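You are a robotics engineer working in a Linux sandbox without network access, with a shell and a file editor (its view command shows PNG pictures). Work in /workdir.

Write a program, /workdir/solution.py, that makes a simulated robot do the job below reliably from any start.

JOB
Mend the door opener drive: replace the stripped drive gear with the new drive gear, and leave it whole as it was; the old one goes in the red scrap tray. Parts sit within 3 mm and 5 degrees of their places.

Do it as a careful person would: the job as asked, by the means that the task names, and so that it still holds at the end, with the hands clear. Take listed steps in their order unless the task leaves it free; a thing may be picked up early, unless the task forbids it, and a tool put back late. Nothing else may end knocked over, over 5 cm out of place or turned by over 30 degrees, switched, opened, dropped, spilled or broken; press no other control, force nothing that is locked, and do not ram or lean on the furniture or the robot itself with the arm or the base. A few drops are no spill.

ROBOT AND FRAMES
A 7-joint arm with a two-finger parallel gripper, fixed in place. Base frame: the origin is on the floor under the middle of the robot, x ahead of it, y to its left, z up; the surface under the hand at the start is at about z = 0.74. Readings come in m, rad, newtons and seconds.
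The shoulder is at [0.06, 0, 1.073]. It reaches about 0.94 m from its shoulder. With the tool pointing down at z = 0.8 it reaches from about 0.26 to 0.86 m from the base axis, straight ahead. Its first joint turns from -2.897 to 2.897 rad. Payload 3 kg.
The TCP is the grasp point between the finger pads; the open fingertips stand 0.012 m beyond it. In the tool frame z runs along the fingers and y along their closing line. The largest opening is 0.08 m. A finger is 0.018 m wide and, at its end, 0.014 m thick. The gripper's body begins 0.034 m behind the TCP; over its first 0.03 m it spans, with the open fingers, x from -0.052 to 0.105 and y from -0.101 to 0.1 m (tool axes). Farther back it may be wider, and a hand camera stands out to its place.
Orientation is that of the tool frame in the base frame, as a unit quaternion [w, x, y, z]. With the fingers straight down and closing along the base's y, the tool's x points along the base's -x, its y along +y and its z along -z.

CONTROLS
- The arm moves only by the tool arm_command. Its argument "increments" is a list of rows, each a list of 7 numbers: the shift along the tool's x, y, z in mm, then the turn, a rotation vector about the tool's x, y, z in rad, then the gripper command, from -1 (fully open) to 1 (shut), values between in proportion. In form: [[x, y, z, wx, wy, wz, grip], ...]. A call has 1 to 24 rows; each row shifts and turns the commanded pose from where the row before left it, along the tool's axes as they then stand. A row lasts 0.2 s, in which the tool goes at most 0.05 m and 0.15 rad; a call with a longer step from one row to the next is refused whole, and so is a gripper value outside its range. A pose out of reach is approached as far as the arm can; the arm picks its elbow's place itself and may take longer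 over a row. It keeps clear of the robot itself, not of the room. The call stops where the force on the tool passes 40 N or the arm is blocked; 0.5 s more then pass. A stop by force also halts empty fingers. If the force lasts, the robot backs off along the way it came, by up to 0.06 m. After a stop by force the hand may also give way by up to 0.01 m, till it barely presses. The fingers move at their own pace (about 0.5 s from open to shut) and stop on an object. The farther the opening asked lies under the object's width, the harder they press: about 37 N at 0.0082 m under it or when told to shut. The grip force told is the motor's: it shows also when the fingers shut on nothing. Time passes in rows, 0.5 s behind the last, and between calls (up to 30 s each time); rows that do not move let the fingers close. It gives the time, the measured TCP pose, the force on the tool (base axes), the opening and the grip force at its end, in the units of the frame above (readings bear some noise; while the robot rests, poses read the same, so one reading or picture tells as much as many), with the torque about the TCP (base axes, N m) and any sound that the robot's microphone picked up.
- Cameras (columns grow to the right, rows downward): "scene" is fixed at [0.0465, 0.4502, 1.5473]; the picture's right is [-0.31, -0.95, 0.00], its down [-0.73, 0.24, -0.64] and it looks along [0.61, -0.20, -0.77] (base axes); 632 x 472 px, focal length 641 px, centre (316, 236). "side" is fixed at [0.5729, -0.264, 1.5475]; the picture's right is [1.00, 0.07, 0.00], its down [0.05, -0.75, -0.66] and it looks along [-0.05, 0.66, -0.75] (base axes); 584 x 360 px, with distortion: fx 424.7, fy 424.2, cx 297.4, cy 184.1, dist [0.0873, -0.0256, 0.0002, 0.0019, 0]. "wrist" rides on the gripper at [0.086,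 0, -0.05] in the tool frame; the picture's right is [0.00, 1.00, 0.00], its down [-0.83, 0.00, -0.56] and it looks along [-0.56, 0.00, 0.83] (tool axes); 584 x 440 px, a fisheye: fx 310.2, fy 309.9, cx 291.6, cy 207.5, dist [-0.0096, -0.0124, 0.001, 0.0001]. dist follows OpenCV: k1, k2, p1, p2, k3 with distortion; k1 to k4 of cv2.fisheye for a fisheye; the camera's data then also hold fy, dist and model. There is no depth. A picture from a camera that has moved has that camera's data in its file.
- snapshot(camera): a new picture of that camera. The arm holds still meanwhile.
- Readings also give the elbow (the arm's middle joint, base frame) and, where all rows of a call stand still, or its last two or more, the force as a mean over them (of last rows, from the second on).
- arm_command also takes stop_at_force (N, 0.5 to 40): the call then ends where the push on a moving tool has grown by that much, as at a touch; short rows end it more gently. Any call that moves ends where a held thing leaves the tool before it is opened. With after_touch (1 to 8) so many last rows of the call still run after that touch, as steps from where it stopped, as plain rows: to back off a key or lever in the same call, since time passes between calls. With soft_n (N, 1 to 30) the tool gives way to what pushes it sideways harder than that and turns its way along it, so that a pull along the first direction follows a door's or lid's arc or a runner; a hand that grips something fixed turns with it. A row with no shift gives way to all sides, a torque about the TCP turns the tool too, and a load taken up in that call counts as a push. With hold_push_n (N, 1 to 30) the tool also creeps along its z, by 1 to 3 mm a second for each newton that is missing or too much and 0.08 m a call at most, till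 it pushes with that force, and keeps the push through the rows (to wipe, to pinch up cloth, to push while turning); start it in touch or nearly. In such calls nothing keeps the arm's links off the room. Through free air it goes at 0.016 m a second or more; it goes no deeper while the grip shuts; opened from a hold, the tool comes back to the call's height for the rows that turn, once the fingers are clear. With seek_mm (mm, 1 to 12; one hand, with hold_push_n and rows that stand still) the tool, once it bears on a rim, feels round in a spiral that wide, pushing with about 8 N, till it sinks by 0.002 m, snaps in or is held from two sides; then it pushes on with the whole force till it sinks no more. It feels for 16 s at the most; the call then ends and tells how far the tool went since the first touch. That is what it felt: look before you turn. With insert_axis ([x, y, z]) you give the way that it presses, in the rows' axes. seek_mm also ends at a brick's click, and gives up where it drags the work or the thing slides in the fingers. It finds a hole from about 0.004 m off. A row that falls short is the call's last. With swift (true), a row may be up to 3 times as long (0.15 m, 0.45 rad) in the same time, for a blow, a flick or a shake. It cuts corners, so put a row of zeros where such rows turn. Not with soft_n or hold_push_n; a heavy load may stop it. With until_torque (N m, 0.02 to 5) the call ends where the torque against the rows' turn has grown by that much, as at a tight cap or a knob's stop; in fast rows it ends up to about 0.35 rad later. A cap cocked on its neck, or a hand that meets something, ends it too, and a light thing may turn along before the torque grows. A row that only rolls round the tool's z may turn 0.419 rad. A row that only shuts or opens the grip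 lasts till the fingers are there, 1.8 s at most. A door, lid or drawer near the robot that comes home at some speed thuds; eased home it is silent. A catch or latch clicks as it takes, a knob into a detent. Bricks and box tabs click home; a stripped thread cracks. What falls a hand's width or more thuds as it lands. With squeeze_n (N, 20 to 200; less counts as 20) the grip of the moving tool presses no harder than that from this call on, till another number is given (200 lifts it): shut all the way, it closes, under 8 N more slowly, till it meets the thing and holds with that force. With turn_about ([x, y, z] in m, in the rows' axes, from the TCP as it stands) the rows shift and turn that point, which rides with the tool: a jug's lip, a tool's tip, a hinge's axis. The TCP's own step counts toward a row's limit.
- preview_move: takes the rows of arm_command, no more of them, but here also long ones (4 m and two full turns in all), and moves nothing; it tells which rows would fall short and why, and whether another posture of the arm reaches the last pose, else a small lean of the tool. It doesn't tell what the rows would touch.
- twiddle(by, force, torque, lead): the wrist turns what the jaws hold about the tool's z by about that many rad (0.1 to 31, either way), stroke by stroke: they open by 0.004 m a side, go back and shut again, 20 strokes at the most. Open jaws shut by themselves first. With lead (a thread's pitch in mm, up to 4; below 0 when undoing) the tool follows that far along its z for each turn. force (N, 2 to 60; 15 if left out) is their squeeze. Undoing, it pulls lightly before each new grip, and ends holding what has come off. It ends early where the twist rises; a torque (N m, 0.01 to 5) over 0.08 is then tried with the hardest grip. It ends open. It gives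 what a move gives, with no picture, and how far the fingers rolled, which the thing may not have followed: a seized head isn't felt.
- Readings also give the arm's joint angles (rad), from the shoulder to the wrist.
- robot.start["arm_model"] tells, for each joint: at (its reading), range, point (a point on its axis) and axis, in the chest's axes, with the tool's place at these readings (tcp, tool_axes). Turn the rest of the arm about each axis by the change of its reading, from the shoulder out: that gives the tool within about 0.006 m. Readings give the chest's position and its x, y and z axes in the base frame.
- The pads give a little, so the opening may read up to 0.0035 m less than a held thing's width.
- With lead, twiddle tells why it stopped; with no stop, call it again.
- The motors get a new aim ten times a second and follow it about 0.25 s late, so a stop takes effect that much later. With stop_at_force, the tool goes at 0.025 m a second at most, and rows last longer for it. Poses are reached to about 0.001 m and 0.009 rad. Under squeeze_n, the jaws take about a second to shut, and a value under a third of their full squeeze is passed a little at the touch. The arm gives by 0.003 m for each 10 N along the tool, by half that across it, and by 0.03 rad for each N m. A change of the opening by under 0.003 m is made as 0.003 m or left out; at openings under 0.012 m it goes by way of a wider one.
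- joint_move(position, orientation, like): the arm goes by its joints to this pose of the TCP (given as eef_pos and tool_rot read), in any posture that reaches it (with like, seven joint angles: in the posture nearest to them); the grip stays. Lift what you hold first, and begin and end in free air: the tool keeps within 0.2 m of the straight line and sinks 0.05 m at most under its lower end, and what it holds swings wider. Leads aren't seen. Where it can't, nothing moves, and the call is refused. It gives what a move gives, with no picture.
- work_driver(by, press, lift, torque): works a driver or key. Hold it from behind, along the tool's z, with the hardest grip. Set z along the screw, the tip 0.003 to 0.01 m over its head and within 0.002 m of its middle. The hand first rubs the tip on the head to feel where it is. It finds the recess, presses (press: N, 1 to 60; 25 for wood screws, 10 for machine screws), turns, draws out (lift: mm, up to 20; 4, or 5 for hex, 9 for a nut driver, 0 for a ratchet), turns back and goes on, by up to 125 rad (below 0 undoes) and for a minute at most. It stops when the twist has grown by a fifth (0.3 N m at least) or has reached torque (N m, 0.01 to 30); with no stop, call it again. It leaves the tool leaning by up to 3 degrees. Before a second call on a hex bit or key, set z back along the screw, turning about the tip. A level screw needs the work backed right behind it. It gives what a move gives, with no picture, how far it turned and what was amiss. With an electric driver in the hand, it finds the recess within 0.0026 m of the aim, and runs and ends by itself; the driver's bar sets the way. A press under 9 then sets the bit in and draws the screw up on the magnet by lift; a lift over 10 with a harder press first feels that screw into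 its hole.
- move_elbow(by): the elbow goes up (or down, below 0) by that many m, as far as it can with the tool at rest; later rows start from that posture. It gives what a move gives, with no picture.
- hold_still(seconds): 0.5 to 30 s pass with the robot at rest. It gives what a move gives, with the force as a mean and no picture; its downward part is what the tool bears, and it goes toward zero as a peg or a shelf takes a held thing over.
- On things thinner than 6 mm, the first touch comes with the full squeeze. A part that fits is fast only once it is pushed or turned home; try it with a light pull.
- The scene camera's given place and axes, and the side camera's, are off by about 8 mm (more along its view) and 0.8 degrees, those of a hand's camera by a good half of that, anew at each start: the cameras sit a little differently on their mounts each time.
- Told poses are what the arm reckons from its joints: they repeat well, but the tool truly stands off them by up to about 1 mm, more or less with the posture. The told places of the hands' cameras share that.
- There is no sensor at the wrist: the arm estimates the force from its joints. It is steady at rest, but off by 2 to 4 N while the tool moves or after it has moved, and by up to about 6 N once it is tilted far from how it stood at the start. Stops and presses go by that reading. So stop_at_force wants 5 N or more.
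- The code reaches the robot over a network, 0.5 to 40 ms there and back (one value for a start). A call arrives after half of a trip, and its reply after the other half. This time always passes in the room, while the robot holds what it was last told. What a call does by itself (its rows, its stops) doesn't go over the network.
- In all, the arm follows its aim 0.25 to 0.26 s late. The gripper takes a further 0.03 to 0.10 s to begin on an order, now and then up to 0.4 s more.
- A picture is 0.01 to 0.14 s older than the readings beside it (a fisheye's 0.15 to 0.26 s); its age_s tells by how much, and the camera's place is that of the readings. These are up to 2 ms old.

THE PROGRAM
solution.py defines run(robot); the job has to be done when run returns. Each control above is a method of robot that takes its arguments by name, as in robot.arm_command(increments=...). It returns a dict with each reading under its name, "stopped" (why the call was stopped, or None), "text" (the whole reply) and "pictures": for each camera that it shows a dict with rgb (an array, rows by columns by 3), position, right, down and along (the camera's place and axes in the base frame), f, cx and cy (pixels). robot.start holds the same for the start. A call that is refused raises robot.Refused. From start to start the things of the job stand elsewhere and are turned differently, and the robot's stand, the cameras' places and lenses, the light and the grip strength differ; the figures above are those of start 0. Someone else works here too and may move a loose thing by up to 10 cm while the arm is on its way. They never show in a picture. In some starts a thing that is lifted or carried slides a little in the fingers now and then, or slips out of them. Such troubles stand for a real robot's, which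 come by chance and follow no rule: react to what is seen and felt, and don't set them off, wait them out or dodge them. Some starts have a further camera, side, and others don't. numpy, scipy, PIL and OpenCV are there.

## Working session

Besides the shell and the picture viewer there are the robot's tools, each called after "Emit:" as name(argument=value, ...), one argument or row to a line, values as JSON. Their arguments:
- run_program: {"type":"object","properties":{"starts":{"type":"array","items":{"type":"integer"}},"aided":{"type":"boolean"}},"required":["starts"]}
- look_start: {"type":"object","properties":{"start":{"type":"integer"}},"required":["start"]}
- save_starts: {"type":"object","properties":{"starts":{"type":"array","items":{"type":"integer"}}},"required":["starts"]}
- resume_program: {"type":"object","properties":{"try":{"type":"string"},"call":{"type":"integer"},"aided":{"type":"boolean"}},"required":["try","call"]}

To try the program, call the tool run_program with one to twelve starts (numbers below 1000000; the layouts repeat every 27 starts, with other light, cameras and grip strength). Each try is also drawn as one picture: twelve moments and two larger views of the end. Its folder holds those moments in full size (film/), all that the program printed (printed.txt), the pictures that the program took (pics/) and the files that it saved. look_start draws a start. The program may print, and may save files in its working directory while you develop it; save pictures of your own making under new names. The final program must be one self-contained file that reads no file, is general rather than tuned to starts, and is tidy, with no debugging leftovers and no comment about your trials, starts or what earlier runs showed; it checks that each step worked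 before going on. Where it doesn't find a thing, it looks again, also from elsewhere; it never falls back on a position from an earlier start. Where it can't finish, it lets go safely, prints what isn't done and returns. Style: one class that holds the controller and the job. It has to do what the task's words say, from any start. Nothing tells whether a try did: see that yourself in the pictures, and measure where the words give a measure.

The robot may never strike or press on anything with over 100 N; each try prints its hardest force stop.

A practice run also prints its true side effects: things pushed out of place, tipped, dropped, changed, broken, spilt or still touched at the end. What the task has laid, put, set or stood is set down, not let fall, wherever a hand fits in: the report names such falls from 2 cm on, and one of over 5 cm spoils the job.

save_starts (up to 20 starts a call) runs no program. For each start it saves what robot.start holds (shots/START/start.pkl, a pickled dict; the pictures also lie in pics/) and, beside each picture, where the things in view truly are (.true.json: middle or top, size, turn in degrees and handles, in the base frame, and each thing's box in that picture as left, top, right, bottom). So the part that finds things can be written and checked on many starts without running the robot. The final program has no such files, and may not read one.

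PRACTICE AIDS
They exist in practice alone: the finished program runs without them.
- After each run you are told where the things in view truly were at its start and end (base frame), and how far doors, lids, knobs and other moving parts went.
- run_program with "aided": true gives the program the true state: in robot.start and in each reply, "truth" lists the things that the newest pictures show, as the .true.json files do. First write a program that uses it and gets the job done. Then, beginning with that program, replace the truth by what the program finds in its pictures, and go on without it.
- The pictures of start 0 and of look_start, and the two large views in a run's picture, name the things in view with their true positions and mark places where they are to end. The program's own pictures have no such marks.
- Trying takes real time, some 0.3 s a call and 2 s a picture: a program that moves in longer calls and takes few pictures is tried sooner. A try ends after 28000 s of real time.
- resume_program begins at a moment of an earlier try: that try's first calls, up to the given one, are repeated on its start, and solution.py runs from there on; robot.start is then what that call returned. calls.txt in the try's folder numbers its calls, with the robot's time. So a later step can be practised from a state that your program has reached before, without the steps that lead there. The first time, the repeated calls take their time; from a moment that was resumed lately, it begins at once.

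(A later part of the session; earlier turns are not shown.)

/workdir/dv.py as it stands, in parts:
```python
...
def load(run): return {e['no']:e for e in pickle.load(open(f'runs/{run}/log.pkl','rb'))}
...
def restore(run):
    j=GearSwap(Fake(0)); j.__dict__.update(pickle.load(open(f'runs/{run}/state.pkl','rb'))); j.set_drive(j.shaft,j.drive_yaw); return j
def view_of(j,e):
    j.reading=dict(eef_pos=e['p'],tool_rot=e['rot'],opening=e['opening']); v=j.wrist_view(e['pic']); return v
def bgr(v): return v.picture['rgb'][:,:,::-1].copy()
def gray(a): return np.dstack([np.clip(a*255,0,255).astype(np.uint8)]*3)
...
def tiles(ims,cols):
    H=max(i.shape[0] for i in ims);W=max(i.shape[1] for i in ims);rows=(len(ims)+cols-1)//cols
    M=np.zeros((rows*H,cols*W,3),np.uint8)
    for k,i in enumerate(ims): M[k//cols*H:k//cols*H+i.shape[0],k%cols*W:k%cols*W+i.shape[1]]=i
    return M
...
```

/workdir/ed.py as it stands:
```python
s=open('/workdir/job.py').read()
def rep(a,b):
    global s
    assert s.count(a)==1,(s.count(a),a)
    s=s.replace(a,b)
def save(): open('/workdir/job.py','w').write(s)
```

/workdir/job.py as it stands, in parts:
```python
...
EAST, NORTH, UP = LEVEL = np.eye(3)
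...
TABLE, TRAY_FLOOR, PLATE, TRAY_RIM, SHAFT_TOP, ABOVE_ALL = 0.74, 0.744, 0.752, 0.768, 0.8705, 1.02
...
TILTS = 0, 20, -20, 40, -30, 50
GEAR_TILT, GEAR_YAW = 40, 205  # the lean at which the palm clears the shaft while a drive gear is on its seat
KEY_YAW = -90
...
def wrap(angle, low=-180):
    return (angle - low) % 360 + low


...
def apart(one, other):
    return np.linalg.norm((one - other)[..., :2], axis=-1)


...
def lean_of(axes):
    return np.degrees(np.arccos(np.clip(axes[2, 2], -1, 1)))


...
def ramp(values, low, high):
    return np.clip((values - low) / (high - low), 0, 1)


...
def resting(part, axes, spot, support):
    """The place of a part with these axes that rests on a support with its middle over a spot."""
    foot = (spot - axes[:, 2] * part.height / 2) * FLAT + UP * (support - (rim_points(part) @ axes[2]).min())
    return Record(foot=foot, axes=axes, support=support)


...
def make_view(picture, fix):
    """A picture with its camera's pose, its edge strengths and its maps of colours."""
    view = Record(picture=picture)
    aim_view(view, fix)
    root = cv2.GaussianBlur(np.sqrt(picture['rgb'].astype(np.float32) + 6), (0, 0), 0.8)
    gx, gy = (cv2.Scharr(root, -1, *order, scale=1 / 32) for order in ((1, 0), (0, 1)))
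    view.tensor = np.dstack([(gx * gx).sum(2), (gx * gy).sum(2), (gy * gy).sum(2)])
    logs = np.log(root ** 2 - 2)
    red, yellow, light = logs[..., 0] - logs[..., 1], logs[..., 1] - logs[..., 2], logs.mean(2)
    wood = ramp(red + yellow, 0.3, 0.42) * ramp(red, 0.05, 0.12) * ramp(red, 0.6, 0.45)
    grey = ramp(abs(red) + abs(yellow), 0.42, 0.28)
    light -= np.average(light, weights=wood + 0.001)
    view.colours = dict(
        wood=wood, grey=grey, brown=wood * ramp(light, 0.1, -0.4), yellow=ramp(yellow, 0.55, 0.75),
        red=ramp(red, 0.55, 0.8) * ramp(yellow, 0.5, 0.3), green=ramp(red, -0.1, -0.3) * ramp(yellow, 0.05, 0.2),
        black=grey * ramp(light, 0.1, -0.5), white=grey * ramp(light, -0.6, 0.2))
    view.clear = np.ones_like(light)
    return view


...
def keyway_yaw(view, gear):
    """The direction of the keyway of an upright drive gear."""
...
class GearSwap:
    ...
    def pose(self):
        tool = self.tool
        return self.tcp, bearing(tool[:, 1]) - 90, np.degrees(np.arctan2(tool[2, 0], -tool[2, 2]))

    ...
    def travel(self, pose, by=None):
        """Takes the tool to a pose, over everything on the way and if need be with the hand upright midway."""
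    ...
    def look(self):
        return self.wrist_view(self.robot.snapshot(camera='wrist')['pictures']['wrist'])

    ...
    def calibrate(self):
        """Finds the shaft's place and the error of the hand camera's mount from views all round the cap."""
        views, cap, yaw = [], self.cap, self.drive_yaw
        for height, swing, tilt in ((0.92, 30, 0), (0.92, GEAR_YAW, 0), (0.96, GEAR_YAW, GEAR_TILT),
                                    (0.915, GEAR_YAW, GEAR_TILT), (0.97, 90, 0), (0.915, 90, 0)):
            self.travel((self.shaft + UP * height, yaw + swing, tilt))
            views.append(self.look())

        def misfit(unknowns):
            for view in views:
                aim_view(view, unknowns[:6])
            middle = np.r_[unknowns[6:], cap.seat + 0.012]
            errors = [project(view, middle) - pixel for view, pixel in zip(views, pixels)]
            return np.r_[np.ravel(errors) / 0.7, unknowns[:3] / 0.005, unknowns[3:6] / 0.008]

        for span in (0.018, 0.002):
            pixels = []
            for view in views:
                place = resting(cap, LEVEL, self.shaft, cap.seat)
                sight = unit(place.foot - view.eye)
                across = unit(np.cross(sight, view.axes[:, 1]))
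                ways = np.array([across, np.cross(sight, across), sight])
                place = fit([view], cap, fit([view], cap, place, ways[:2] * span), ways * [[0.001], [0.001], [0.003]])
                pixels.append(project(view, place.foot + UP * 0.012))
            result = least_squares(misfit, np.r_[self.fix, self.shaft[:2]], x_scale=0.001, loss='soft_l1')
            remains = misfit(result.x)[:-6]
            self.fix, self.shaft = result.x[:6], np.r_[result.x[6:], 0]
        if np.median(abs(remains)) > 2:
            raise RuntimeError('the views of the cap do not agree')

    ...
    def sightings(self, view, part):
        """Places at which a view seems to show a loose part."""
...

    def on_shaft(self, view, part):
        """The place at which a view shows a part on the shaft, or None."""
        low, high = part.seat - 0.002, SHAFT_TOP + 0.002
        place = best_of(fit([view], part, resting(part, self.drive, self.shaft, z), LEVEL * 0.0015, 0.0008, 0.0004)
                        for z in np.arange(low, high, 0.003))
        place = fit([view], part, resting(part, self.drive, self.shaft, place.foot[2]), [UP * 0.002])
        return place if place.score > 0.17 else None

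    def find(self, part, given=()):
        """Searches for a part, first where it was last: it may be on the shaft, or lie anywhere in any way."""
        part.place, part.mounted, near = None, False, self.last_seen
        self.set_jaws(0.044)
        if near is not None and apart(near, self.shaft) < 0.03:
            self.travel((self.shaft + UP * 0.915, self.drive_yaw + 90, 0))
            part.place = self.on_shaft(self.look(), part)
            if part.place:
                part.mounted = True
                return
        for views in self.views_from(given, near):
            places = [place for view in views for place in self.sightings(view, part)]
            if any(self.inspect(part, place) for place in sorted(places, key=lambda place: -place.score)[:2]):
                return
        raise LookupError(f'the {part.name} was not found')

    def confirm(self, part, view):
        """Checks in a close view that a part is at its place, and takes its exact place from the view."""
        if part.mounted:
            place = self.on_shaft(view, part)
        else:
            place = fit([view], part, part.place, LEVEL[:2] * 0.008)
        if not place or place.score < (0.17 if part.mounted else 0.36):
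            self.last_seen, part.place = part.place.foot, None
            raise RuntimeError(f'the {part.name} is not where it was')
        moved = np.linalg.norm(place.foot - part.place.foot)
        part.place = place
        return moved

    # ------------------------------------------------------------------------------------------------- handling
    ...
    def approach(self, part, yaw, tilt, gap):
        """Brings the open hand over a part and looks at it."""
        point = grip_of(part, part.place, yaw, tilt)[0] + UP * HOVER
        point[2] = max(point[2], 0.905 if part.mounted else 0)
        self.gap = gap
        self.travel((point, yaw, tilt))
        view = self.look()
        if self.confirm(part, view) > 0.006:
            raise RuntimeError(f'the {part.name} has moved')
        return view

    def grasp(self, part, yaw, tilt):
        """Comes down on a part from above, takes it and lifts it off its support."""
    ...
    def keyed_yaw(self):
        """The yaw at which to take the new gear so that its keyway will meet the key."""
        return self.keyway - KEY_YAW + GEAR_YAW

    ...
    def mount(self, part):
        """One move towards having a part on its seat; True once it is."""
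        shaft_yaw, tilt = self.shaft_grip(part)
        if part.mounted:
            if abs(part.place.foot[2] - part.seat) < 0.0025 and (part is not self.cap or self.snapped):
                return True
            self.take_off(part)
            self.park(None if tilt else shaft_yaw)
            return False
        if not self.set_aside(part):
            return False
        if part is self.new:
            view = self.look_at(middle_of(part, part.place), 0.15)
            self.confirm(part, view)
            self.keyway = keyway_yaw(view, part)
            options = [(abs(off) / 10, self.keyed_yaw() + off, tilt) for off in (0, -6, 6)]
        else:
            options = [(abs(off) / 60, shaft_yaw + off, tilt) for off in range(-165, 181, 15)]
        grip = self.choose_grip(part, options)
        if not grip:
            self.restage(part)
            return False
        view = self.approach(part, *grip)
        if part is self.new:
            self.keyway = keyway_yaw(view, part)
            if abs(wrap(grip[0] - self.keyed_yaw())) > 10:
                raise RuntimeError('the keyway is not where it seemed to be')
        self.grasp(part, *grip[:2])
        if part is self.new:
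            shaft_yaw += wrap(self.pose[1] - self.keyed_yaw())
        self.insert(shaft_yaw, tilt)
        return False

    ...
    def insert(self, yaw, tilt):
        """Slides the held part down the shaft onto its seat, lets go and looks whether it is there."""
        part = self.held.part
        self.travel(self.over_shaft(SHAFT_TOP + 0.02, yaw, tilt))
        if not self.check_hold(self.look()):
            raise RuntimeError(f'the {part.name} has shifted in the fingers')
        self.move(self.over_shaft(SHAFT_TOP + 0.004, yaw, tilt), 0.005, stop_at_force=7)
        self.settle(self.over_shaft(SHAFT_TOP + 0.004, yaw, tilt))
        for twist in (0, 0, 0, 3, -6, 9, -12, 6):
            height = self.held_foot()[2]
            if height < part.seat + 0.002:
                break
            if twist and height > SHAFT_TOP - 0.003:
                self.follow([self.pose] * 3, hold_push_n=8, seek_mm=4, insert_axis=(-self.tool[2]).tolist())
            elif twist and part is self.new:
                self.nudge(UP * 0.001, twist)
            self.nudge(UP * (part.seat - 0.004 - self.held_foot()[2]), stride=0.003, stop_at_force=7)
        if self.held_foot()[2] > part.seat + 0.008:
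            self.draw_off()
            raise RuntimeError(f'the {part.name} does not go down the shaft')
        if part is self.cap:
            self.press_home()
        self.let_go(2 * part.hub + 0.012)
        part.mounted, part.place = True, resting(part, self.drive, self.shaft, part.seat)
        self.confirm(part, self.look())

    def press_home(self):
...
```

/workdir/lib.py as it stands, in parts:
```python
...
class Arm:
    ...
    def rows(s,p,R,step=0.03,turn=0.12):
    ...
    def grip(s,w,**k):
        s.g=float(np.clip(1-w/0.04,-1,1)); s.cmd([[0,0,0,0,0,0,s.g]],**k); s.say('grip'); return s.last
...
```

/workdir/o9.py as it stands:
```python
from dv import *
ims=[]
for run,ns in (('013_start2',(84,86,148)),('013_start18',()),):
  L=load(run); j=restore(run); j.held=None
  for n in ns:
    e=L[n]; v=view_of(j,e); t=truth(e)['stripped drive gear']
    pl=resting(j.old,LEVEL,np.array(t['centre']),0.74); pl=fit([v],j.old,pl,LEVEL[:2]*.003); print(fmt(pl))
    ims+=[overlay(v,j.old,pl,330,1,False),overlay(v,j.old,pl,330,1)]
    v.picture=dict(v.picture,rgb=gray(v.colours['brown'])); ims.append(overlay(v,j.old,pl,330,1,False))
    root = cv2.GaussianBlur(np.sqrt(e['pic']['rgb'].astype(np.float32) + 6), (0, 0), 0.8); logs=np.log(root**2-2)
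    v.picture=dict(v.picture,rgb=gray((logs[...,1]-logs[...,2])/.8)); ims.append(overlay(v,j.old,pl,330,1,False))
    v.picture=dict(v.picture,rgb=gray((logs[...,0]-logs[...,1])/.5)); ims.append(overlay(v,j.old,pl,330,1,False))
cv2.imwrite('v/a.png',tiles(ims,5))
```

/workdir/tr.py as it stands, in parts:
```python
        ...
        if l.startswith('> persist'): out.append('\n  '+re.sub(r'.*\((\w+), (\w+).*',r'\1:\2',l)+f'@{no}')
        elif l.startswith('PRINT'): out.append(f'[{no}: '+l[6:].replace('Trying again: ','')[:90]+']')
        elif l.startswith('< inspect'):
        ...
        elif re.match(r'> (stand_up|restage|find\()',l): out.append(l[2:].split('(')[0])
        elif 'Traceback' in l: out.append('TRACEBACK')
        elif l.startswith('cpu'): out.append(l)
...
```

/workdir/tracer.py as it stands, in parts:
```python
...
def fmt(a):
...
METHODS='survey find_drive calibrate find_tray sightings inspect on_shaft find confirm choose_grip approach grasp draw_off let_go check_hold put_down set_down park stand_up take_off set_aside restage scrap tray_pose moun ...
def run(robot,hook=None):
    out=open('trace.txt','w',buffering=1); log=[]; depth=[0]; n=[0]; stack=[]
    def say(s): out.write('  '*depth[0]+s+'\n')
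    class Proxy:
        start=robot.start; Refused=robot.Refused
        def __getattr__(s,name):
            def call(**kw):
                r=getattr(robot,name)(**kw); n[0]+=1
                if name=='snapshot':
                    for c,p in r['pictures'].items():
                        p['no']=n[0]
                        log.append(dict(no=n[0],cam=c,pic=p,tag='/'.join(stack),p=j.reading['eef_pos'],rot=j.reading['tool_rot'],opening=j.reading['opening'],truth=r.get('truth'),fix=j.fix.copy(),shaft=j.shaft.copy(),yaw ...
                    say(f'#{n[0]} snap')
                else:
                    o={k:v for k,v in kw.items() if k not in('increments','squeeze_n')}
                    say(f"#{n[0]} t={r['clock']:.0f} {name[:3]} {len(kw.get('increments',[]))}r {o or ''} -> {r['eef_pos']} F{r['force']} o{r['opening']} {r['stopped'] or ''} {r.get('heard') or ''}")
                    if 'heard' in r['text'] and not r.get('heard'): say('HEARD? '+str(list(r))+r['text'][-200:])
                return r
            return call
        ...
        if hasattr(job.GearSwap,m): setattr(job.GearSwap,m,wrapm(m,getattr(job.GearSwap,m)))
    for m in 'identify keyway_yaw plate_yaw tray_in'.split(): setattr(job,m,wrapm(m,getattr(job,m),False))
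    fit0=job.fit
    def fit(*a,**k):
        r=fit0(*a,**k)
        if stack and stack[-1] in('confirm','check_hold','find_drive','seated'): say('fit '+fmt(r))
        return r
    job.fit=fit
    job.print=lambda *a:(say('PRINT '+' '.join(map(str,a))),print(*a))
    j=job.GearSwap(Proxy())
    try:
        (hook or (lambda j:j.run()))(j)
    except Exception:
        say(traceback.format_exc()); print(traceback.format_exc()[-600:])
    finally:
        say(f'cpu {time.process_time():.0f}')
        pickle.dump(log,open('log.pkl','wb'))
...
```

View /workdir/v/a.png

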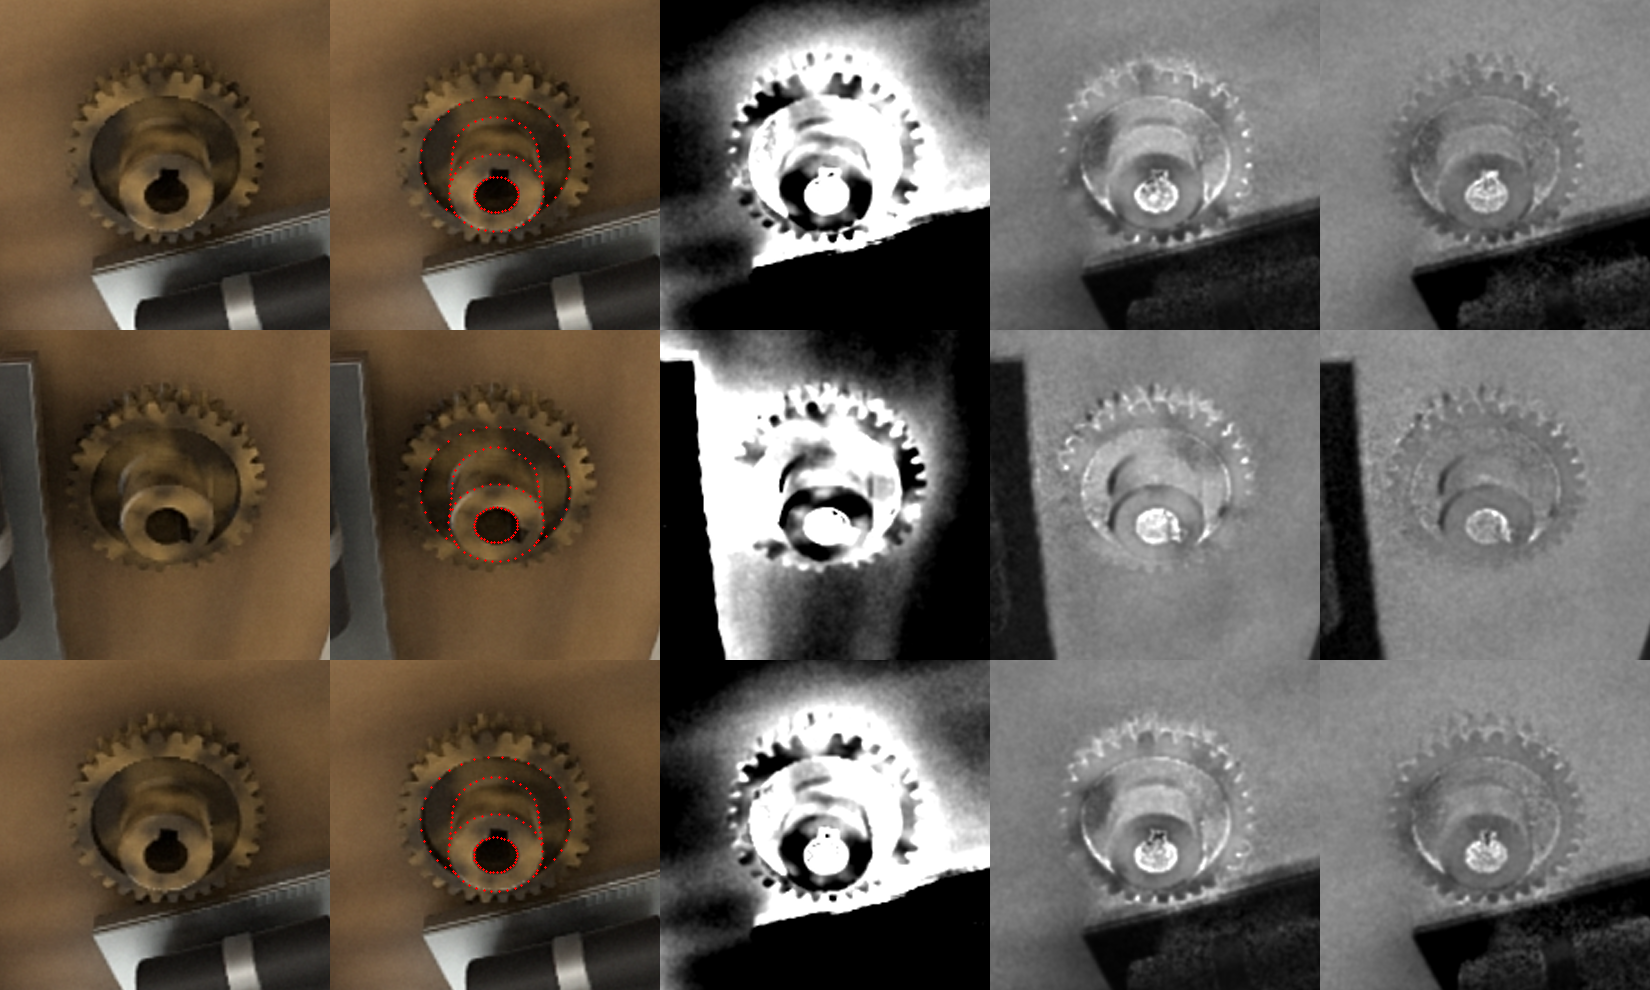

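```bash
cd /workdir && python - <<'E'
from ed import *
rep("GEAR_TILT, GEAR_YAW = 40, 205  # the lean at which the palm clears the shaft while a drive gear is on its seat",
    "GEAR_TILT, GEAR_YAW = 40, 180  # the lean at which the palm clears the shaft while a drive gear is on its seat")
rep("""    view.colours = dict(
        wood=wood, grey=grey, brown=wood * ramp(light, 0.1, -0.4), yellow=ramp(yellow, 0.55, 0.75),
""","""    busy = cv2.GaussianBlur(np.sqrt(view.tensor[..., 0] + view.tensor[..., 2]) / root.mean(2), (0, 0), 2)
    busy = ramp(busy / np.median(busy[wood >= wood.mean()]), 1.4, 2.8)
    view.colours = dict(
        wood=wood, grey=grey, brown=ramp(yellow, 0.15, 0.28) * ramp(red, 0.6, 0.45) * busy, yellow=ramp(yellow, 0.55, 0.75),
""")
save()
E
python o9.py; cat > o10.py <<'E'
from dv import *
run='013_start2';L=load(run); j=restore(run); j.held=None; ims=[]
for n in (81,88,94,104,114,124):
    if n not in L: n=min(k for k in L if k>=n)
    e=L[n]; v=view_of(j,e); ims.append(np.vstack([bgr(v)[:290],gray(v.colours['brown']*v.clear)[:290]]))
    print(n,e['tag'],[fmt(p) for p in j.sightings(v,j.old)])
cv2.imwrite('v/b.png',cv2.resize(tiles(ims,3),None,fx=.8,fy=.8,interpolation=cv2.INTER_AREA))
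E
python o10.py
```

```text
P([0.5169 0.2315 0.74  ] lean 0 brg 0 sup 0.740 sc 0.55)
P([0.5163 0.2314 0.74  ] lean 0 brg 0 sup 0.740 sc 0.48)
P([0.5166 0.2313 0.74  ] lean 0 brg 0 sup 0.740 sc 0.56)
82 persist/find/look_at ['P([0.5175 0.2312 0.74  ] lean 0 brg 0 sup 0.740 sc 0.51)', 'P([ 0.8687 -0.1761  0.7735] lean 136 brg 90 sup 0.740 sc 0.22)', 'P([0.3382 0.5638 0.7735] lean 136 brg -18 sup 0.740 sc 0.28)', 'P([0.3644 0.4543 0.74  ] lean 0 brg 0 sup 0.740 sc 0.31)']
88 persist/find/look_at ['P([0.5175 0.2323 0.74  ] lean 0 brg 0 sup 0.740 sc 0.49)', 'P([0.3372 0.5706 0.7735] lean 136 brg -52 sup 0.740 sc 0.23)', 'P([0.3837 0.5323 0.7735] lean 136 brg -59 sup 0.740 sc 0.29)', 'P([0.3679 0.4578 0.74  ] lean 0 brg 0 sup 0.740 sc 0.30)']
94 persist/find/look_at ['P([0.5183 0.2303 0.74  ] lean 0 brg 0 sup 0.740 sc 0.41)', 'P([0.3936 0.5282 0.7735] lean 136 brg -90 sup 0.740 sc 0.30)', 'P([0.3715 0.4493 0.74  ] lean 0 brg 0 sup 0.740 sc 0.31)', 'P([0.5784 0.4719 0.7735] lean 136 brg -115 sup 0.740 sc 0.27)']
104 persist/find/look_at ['P([ 0.9737 -0.0756  0.7735] lean 136 brg 0 sup 0.740 sc 0.23)', 'P([0.5697 0.4777 0.7735] lean 136 brg -122 sup 0.740 sc 0.22)']
114 persist/find/look_at ['P([0.4778 0.2468 0.7735] lean 136 brg -7 sup 0.740 sc 0.28)', 'P([0.3711 0.5214 0.7715] lean 90 brg 83 sup 0.740 sc 0.29)']
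125 persist/find/look_at ['P([0.6782 0.2966 0.7735] lean 136 brg -38 sup 0.740 sc 0.29)']
```

View /workdir/v/b.png

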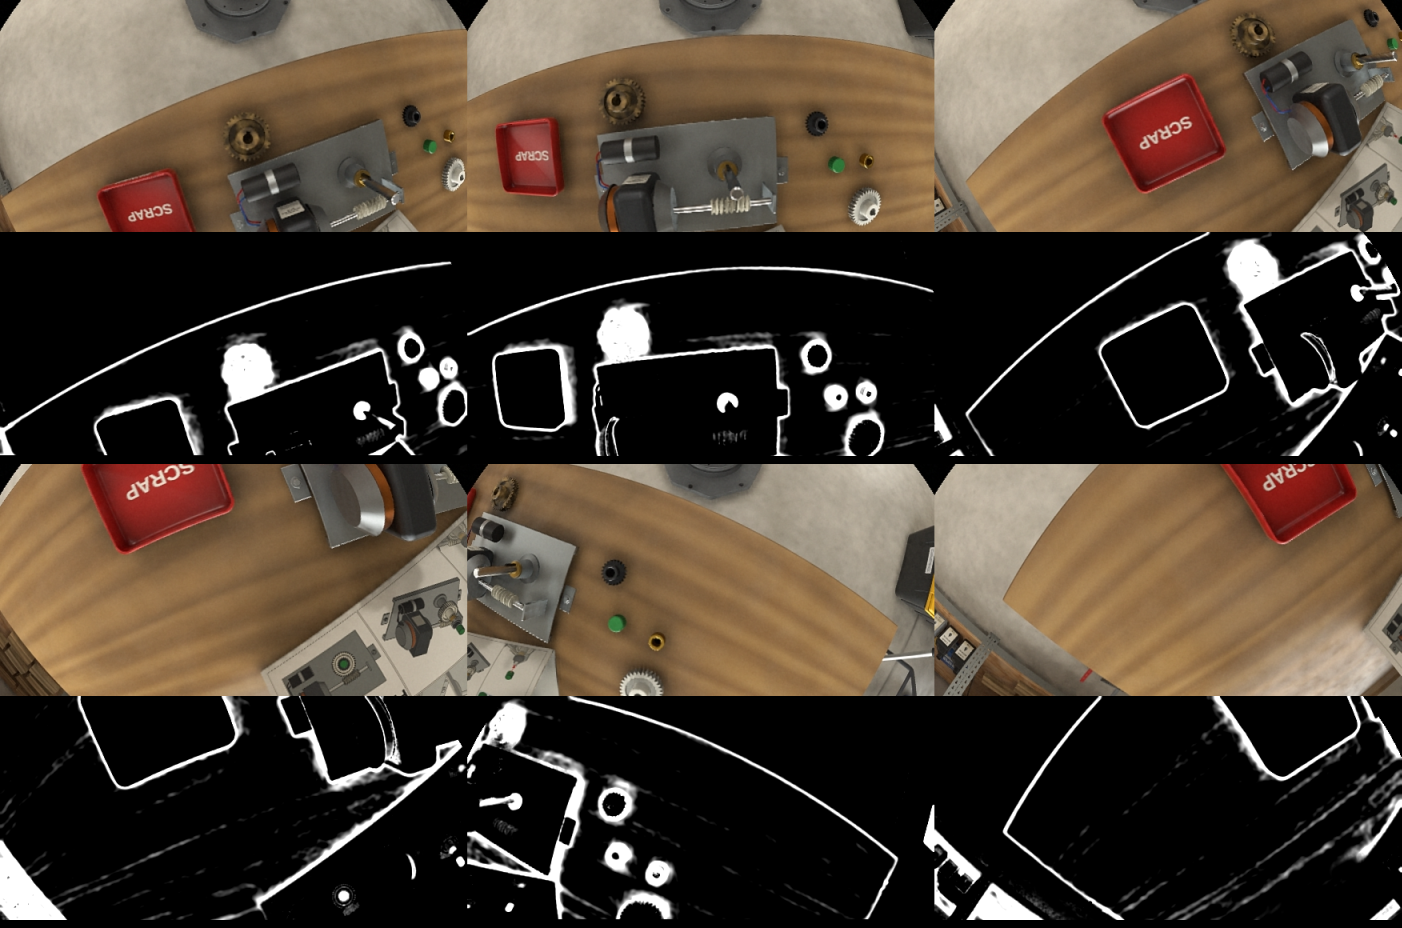

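```bash
cd /workdir && python - <<'E'
from ed import *
rep("""        wood=wood, grey=grey, brown=ramp(yellow, 0.15, 0.28) * ramp(red, 0.6, 0.45) * busy, yellow=ramp(yellow, 0.55, 0.75),
""","""        wood=wood, grey=grey, yellow=ramp(yellow, 0.55, 0.75),
        brown=ramp(yellow, 0.15, 0.28) * ramp(red, 0, 0.06) * ramp(red, 0.6, 0.45) * busy,
""")
rep('''    def on_shaft(self, view, part):
        """The place at which a view shows a part on the shaft, or None."""
        low, high = part.seat - 0.002, SHAFT_TOP + 0.002
        place = best_of(fit([view], part, resting(part, self.drive, self.shaft, z), LEVEL * 0.0015, 0.0008, 0.0004)
                        for z in np.arange(low, high, 0.003))
        place = fit([view], part, resting(part, self.drive, self.shaft, place.foot[2]), [UP * 0.002])
        return place if place.score > 0.17 else None
''','''    def on_shaft(self, part):
        """Looks at the shaft from the side; True if the part is on it, and then its height is known."""
        self.travel((self.shaft + UP * 0.912, self.drive_yaw + 90, 0))
        view = self.look()
        place = best_of(fit([view], part, resting(part, self.drive, self.shaft, z), LEVEL * 0.0008, 0.0008, 0.0004)
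                        for z in np.arange(part.seat - 0.002, SHAFT_TOP + 0.002, 0.002))
        part.mounted = place.score > 0.2
        part.place = resting(part, self.drive, self.shaft, place.foot[2]) if part.mounted else None
        if part is self.new and part.mounted:
            self.keyway = keyway_yaw(view, part)
        return part.mounted
''')
rep("""        if near is not None and apart(near, self.shaft) < 0.03:
            self.travel((self.shaft + UP * 0.915, self.drive_yaw + 90, 0))
            part.place = self.on_shaft(self.look(), part)
            if part.place:
                part.mounted = True
                return
""","""        if near is not None and apart(near, self.shaft) < 0.03 and self.on_shaft(part):
            return
""")
rep('''        """Checks in a close view that a part is at its place, and takes its exact place from the view."""
        if part.mounted:
            place = self.on_shaft(view, part)
        else:
            place = fit([view], part, part.place, LEVEL[:2] * 0.008)
        if not place or place.score < (0.17 if part.mounted else 0.36):
            self.last_seen, part.place = part.place.foot, None
            raise RuntimeError(f'the {part.name} is not where it was')
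        moved = np.linalg.norm(place.foot - part.place.foot)
        part.place = place
        return moved
''','''        """Checks in a close view that a part is at its place, and takes a loose part's exact place from it."""
        place = fit([view], part, part.place, LEVEL[:2] * (0.002 if part.mounted else 0.008))
        if place.score < (0.17 if part.mounted else 0.36) or apart(place.foot, part.place.foot) > 0.007:
            self.last_seen, part.place = part.place.foot, None
            raise RuntimeError(f'the {part.name} is not where it was')
        if not part.mounted:
            part.place = place
''')
rep("""        view = self.look()
        if self.confirm(part, view) > 0.006:
            raise RuntimeError(f'the {part.name} has moved')
        return view
""","""        view = self.look()
        self.confirm(part, view)
        if part is self.new and not part.mounted and lean_of(part.place.axes) < 1:
            self.keyway = keyway_yaw(view, part)
""")
rep("""            if abs(part.place.foot[2] - part.seat) < 0.0025 and (part is not self.cap or self.snapped):
                return True
""","""            keyed = part is not self.new or abs(wrap(self.keyed_yaw() - shaft_yaw)) < 4
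            if abs(part.place.foot[2] - part.seat) < 0.0025 and keyed and (part is not self.cap or self.snapped):
                return True
""")
rep("""            options = [(abs(off) / 10, self.keyed_yaw() + off, tilt) for off in (0, -6, 6)]
""","""            options = [(0, self.keyed_yaw(), tilt)]
""")
rep("""        view = self.approach(part, *grip)
        if part is self.new:
            self.keyway = keyway_yaw(view, part)
            if abs(wrap(grip[0] - self.keyed_yaw())) > 10:
                raise RuntimeError('the keyway is not where it seemed to be')
        self.grasp(part, *grip[:2])
        if part is self.new:
            shaft_yaw += wrap(self.pose[1] - self.keyed_yaw())
        self.insert(shaft_yaw, tilt)
""","""        self.approach(part, *grip)
        yaw = self.keyed_yaw() if part is self.new else grip[0]
        if abs(wrap(yaw - grip[0])) > 6:
            raise RuntimeError('the keyway is not where it seemed to be')
        self.grasp(part, yaw, tilt)
        self.insert(shaft_yaw, tilt)
""")
rep("""        part.mounted, part.place = True, resting(part, self.drive, self.shaft, part.seat)
        self.confirm(part, self.look())
""","""        self.last_seen = self.shaft
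        self.on_shaft(part)
""")
rep("((0.92, 30, 0), (0.92, GEAR_YAW, 0), (0.96, GEAR_YAW, GEAR_TILT),","((0.92, 30, 0), (0.92, 205, 0), (0.96, GEAR_YAW, GEAR_TILT),")
save()
E
python - <<'E'
s=open('/workdir/tracer.py').read()
s=s.replace("def run(robot,hook=None):","def run(robot,hook=None,drop=0,most=4,only=None):")
s=s.replace("""                r=getattr(robot,name)(**kw); n[0]+=1
""","""                rows=kw.get('increments',[])
                if (drop and j.held and j.gap==0 and len(rows)>=7 and len(kw)==1 and sum(dropped.values())<most and dropped.get(j.held.part.name,0)<2
                        and (not only or any(o in j.held.part.name for o in only))
                        and ('draw_off' not in stack or rng.random()<.3) and rng.random()<drop):
                    dropped[j.held.part.name]=dropped.get(j.held.part.name,0)+1
                    k=int(rng.integers(2,min(len(rows)-1,19))); g=1-(j.reading['opening']+.007)/.04
                    kw=dict(increments=rows[:k]+[r_[:6]+[g] for r_ in rows[k:k+2]]+[[0]*6+[g]]*2+[[0]*6+[1]]); say(f'INJECT drop {j.held.part.name}')
                r=getattr(robot,name)(**kw); n[0]+=1
""")
s=s.replace("    class Proxy:","    dropped={}; rng=np.random.default_rng(int(time.time()*1000)%2**31+int(abs(sum(robot.start['joint angles']))*1000))\n    class Proxy:")
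s=s.replace("'confirm','check_hold','find_drive','seated'","'confirm','check_hold','find_drive'")
s=s.replace("    job.print=lambda *a:(say('PRINT '+' '.join(map(str,a))),print(*a))","""    job.print=lambda *a:(say('PRINT '+' '.join(map(str,a))),'Trying' in a[0] or print(a[0][:60]))
    best0=job.best_of
    def best_of(p):
        r=best0(p)
        if stack and stack[-1]=='on_shaft': say('best '+fmt(r))
        return r
    job.best_of=best_of""")
open('/workdir/tracer.py','w').write(s)
s=open('/workdir/tr.py').read()
s=s.replace("        elif 'Traceback'","        elif l.startswith('INJECT'): out.append('DROP')\n        elif l.startswith('> take_off') and 'mount' in ''.join(o for o in out if o.startswith('\\n')): out.append('RETAKE')\n        elif 'Traceback'")
s=s.replace("l[6:].replace('Trying again: ','')[:90]","l[6:].replace('Trying again: the ','').replace(' out of the fingers.','').replace('The drive is mended and the stripped gear is in the scrap tray.','DONE')[:60]")
open('/workdir/tr.py','w').write(s)
E
cat > solution.py <<'E'
import sys; sys.path.insert(0,'/workdir')
import tracer
def run(robot): tracer.run(robot,drop=0.25)
E
```

```text
(no output)
```

Emit:
run_program(
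  starts=[5,6,7,8,9,10],
  aided=true,
)

```text
start 5: the program ran to its end; ended at 467 s after 245 calls; force stops 0; side effects: none; picture: runs/014_start5/film.png
truly, at the start (base frame, m): new drive gear middle [0.304, 0.499, 0.756], turned -146.0 degrees; shaft collar middle [0.46, 0.361, 0.831], turned -45.0 degrees; limit gear middle [0.46, 0.361, 0.849], turned -45.0 degrees; retainer cap middle [0.46, 0.361, 0.869], turned -45.0 degrees; stripped drive gear middle [0.46, 0.361, 0.806], turned -135.0 degrees; red scrap tray top [0.617, 0.104, 0.744], turned -73.0 degrees; leaflet middle [0.604, 0.557, 0.873], turned -36.0 degrees
truly, at the end (base frame, m): new drive gear middle [0.46, 0.361, 0.806], turned -136.0 degrees; shaft collar middle [0.46, 0.361, 0.831], turned -45.0 degrees; limit gear middle [0.46, 0.361, 0.849], turned -45.0 degrees; retainer cap middle [0.46, 0.361, 0.869], turned -55.0 degrees; stripped drive gear middle [0.616, 0.105, 0.76], turned 118.0 degrees; red scrap tray top [0.617, 0.104, 0.744], turned -73.0 degrees; leaflet middle [0.604, 0.557, 0.873], turned -36.0 degrees; scrap tray middle [0.617, 0.104, 0.754], turned -73.0 degrees
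The drive is mended and the stripped gear is in the scrap tr

start 6: the program ran to its end; ended at 440 s after 232 calls; force stops 0; side effects: none; picture: runs/014_start6/film.png
truly, at the start (base frame, m): new drive gear middle [0.467, 0.543, 0.756], turned 115.0 degrees; shaft collar middle [0.601, 0.431, 0.831], turned -45.0 degrees; limit gear middle [0.601, 0.431, 0.849], turned -45.0 degrees; retainer cap middle [0.601, 0.431, 0.869], turned -45.0 degrees; stripped drive gear middle [0.601, 0.431, 0.806], turned -135.0 degrees; red scrap tray top [0.802, 0.212, 0.744], turned -40.0 degrees
truly, at the end (base frame, m): new drive gear middle [0.601, 0.432, 0.806], turned -135.0 degrees; shaft collar middle [0.601, 0.432, 0.831], turned -46.0 degrees; limit gear middle [0.601, 0.432, 0.849], turned 113.0 degrees; retainer cap middle [0.601, 0.431, 0.869], turned -46.0 degrees; stripped drive gear middle [0.797, 0.214, 0.76], turned 15.0 degrees; red scrap tray top [0.802, 0.212, 0.744], turned -40.0 degrees; leaflet middle [0.737, 0.672, 0.873], turned -61.0 degrees; scrap tray middle [0.802, 0.212, 0.754], turned -40.0 degrees
The drive is mended and the stripped gear is in the scrap tr

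start 7: the program ran to its end; ended at 316 s after 169 calls; force stops 0; side effects: none; picture: runs/014_start7/film.png
truly, at the start (base frame, m): new drive gear middle [0.421, 0.633, 0.756], turned -67.0 degrees; shaft collar middle [0.495, 0.467, 0.831], turned -45.0 degrees; limit gear middle [0.495, 0.467, 0.849], turned -45.0 degrees; retainer cap middle [0.495, 0.467, 0.869], turned -45.0 degrees; stripped drive gear middle [0.495, 0.467, 0.806], turned -135.0 degrees; red scrap tray top [0.659, 0.213, 0.744], turned -38.0 degrees
truly, at the end (base frame, m): new drive gear middle [0.495, 0.466, 0.806], turned -135.0 degrees; shaft collar middle [0.495, 0.466, 0.831], turned -45.0 degrees; limit gear middle [0.496, 0.467, 0.849], turned -45.0 degrees; retainer cap middle [0.495, 0.467, 0.869], turned 27.0 degrees; stripped drive gear middle [0.659, 0.211, 0.76], turned -130.0 degrees; red scrap tray top [0.659, 0.213, 0.744], turned -38.0 degrees; leaflet middle [0.767, 0.564, 0.873], turned -52.0 degrees; scrap tray middle [0.659, 0.213, 0.754], turned -38.0 degrees
The drive is mended and the stripped gear is in the scrap tr

start 8: the program ran to its end; ended at 648 s after 303 calls; force stops 0; side effects: og limit on the floor; og worn was dropped, not set down; picture: runs/014_start8/film.png
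truly, at the start (base frame, m): new drive gear middle [0.441, 0.443, 0.756], turned 107.0 degrees; shaft collar middle [0.566, 0.396, 0.831], turned -45.0 degrees; limit gear middle [0.566, 0.396, 0.849], turned -45.0 degrees; retainer cap middle [0.566, 0.396, 0.869], turned -45.0 degrees; stripped drive gear middle [0.566, 0.396, 0.806], turned -135.0 degrees; red scrap tray top [0.778, 0.142, 0.744], turned -38.0 degrees
truly, at the end (base frame, m): new drive gear middle [0.566, 0.396, 0.806], turned -135.0 degrees; shaft collar middle [0.566, 0.396, 0.831], turned -45.0 degrees; limit gear middle [0.08, 0.286, 0.01], turned 35.0 degrees; retainer cap middle [0.443, 0.546, 0.748], turned -45.0 degrees; stripped drive gear middle [0.786, 0.121, 0.76], turned -142.0 degrees; red scrap tray top [0.778, 0.142, 0.744], turned -38.0 degrees; scrap tray middle [0.778, 0.142, 0.754], turned -38.0 degrees
Stopped: the limit gear was not found. Not done: fit the lim

start 9: the program ran to its end; ended at 245 s after 117 calls; force stops 0; side effects: og retainer on the floor; picture: runs/014_start9/film.png
truly, at the start (base frame, m): new drive gear middle [0.398, 0.523, 0.756], turned 147.0 degrees; shaft collar middle [0.495, 0.325, 0.831], turned -45.0 degrees; limit gear middle [0.495, 0.325, 0.849], turned -45.0 degrees; retainer cap middle [0.495, 0.325, 0.869], turned -45.0 degrees; stripped drive gear middle [0.495, 0.325, 0.806], turned -135.0 degrees; red scrap tray top [0.675, 0.051, 0.744], turned -15.0 degrees
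truly, at the end (base frame, m): 
Stopped: the retainer cap was not found. Not done: take off

start 10: the program ran to its end; ended at 116 s after 63 calls; force stops 15, the hardest at 71 N; side effects: none; picture: runs/014_start10/film.png
truly, at the start (base frame, m): new drive gear middle [0.405, 0.398, 0.756], turned 41.0 degrees; shaft collar middle [0.53, 0.431, 0.831], turned -45.0 degrees; limit gear middle [0.53, 0.431, 0.849], turned -45.0 degrees; retainer cap middle [0.53, 0.431, 0.869], turned -45.0 degrees; stripped drive gear middle [0.53, 0.431, 0.806], turned -135.0 degrees; red scrap tray top [0.677, 0.2, 0.744], turned -32.0 degrees
truly, at the end (base frame, m): new drive gear middle [0.405, 0.398, 0.756], turned 41.0 degrees; shaft collar middle [0.53, 0.431, 0.831], turned -45.0 degrees; limit gear middle [0.53, 0.431, 0.849], turned -45.0 degrees; retainer cap middle [0.481, 0.544, 0.748], turned -45.0 degrees; stripped drive gear middle [0.53, 0.431, 0.806], turned -135.0 degrees; red scrap tray top [0.677, 0.2, 0.744], turned -32.0 degrees; scrap tray middle [0.677, 0.2, 0.754], turned -32.0 degrees; leaflet middle [0.825, 0.58, 0.873], turned -33.0 degrees
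Stopped: the limit gear could not be brought to its place. N
The hand could not be withdrawn: the arm did not get to wher
```

```bash
cd /workdir; python tr.py '014*'
```

```text
014_start5 find insp+@29(0.304 0.499 L0 740 0.69) 
  scrap:stripped@66 DROP [73: stripped drive gear slipped] find insp+@80(0.448 0.122 L0 740 0.58) 
  mount:retainer@144 DROP [154: retainer cap slipped] find insp+@161(0.378 0.531 L0 740 0.78) DROP [171: retainer cap slipped] find insp-@178(0.416 0.440 L0 752 0.32) insp-@184(0.417 0.441 L0 752 0.29) insp-@190(0.419 0.446 L0 740 0.32) insp+@210(0.416 0.441 L0 752 0.37) restage [244: DONE] cpu 22
014_start6 find insp+@28(0.467 0.543 L0 740 0.70) 
  set_aside:shaft@52 DROP [58: shaft collar slipped] find DROP [68: shaft collar slipped] find insp+@75(0.461 0.594 L0 740 1.04) 
  mount:new@91 restage DROP [100: new drive gear slipped] find insp+@107(0.468 0.530 L0 740 0.68) 
  mount:limit@143 [150: limit gear slipped] find insp+@157(0.553 0.541 L118 740 0.52) stand_up DROP [164: limit gear slipped] find insp+@171(0.605 0.591 L118 740 0.46) stand_up insp+@189(0.464 0.601 L0 740 0.69) 
  mount:retainer@206 [231: DONE] cpu 22
014_start7 find insp+@29(0.421 0.633 L0 740 0.63) 
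  mount:retainer@133 [135: retainer cap is not where it was.] find insp+@142(0.400 0.507 L0 740 1.01) [168: DONE] cpu 13
014_start8 find insp+@28(0.441 0.442 L0 740 0.70) 
  scrap:stripped@69 DROP [79: stripped drive gear slipped] find insp-@86(0.778 0.122 L136 744 0.20) insp+@92(0.785 0.120 L0 744 0.67) 
  mount:new@94 restage 
  mount:limit@142 RETAKE [184: limit gear slipped] find insp-@191(0.640 0.263 L90 752 0.25) insp-@195(0.611 0.293 L90 752 0.19) insp-@201(0.640 0.263 L90 752 0.25) insp-@205(0.485 0.635 L118 740 0.10) insp-@211(0.699 0.371 L90 752 0.09) insp-@215(0.611 0.293 L90 752 0.19) insp-@221(0.523 0.457 L90 740 0.08) insp-@225(0.592 0.396 L90 740 0.11) insp-@234(0.739 0.397 L90 740 0.13) insp-@238(0.694 0.475 L90 740 0.07) insp-@244(0.470 0.632 L90 740 0.08) insp-@248(0.450 0.947 L90 740 0.11) insp-@258(0.602 0.303 L90 740 0.12) insp-@262(0.704 0.370 L90 740 0.10) insp-@268(0.638 0.261 L90 752 0.24) insp-@272(0.599 0.295 L118 752 0.15) insp-@278(0.522 0.456 L90 740 0.14) insp-@282(0.472 0.632 L90 740 0.09) insp-@288(0.481 0.632 L90 740 0.12) insp-@297(0.737 0.398 L90 740 0.11) [302: Stopped: the limit gear was not found. Not done: fit the lim] cpu 50
014_start9 find insp+@29(0.398 0.523 L0 740 0.72) 
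  set_aside:retainer@29 DROP [36: retainer cap slipped] find [75: arm did not get to where it was sent.] find [116: Stopped: the retainer cap was not found. Not done: take off ] cpu 14
014_start10 find insp+@28(0.404 0.399 L0 740 0.71) 
  set_aside:retainer@28 DROP [35: retainer cap slipped] find insp+@42(0.480 0.545 L0 740 0.96) 
  set_aside:limit@42 DROP DROP [49: arm did not get to where it was sent.] [50: arm did not get to where it was sent.] [51: arm did not get to where it was sent.] [52: arm did not get to where it was sent.] [53: arm did not get to where it was sent.] [54: arm did not get to where it was sent.] [55: arm did not get to where it was sent.] [56: arm did not get to where it was sent.] [57: arm did not get to where it was sent.] [58: arm did not get to where it was sent.] [59: arm did not get to where it was sent.] [60: arm did not get to where it was sent.] [61: arm did not get to where it was sent.] [62: arm did not get to where it was sent.] [62: Stopped: the limit gear could not be brought to its place. N] [63: The hand could not be withdrawn: the arm did not get to wher] cpu 12
```

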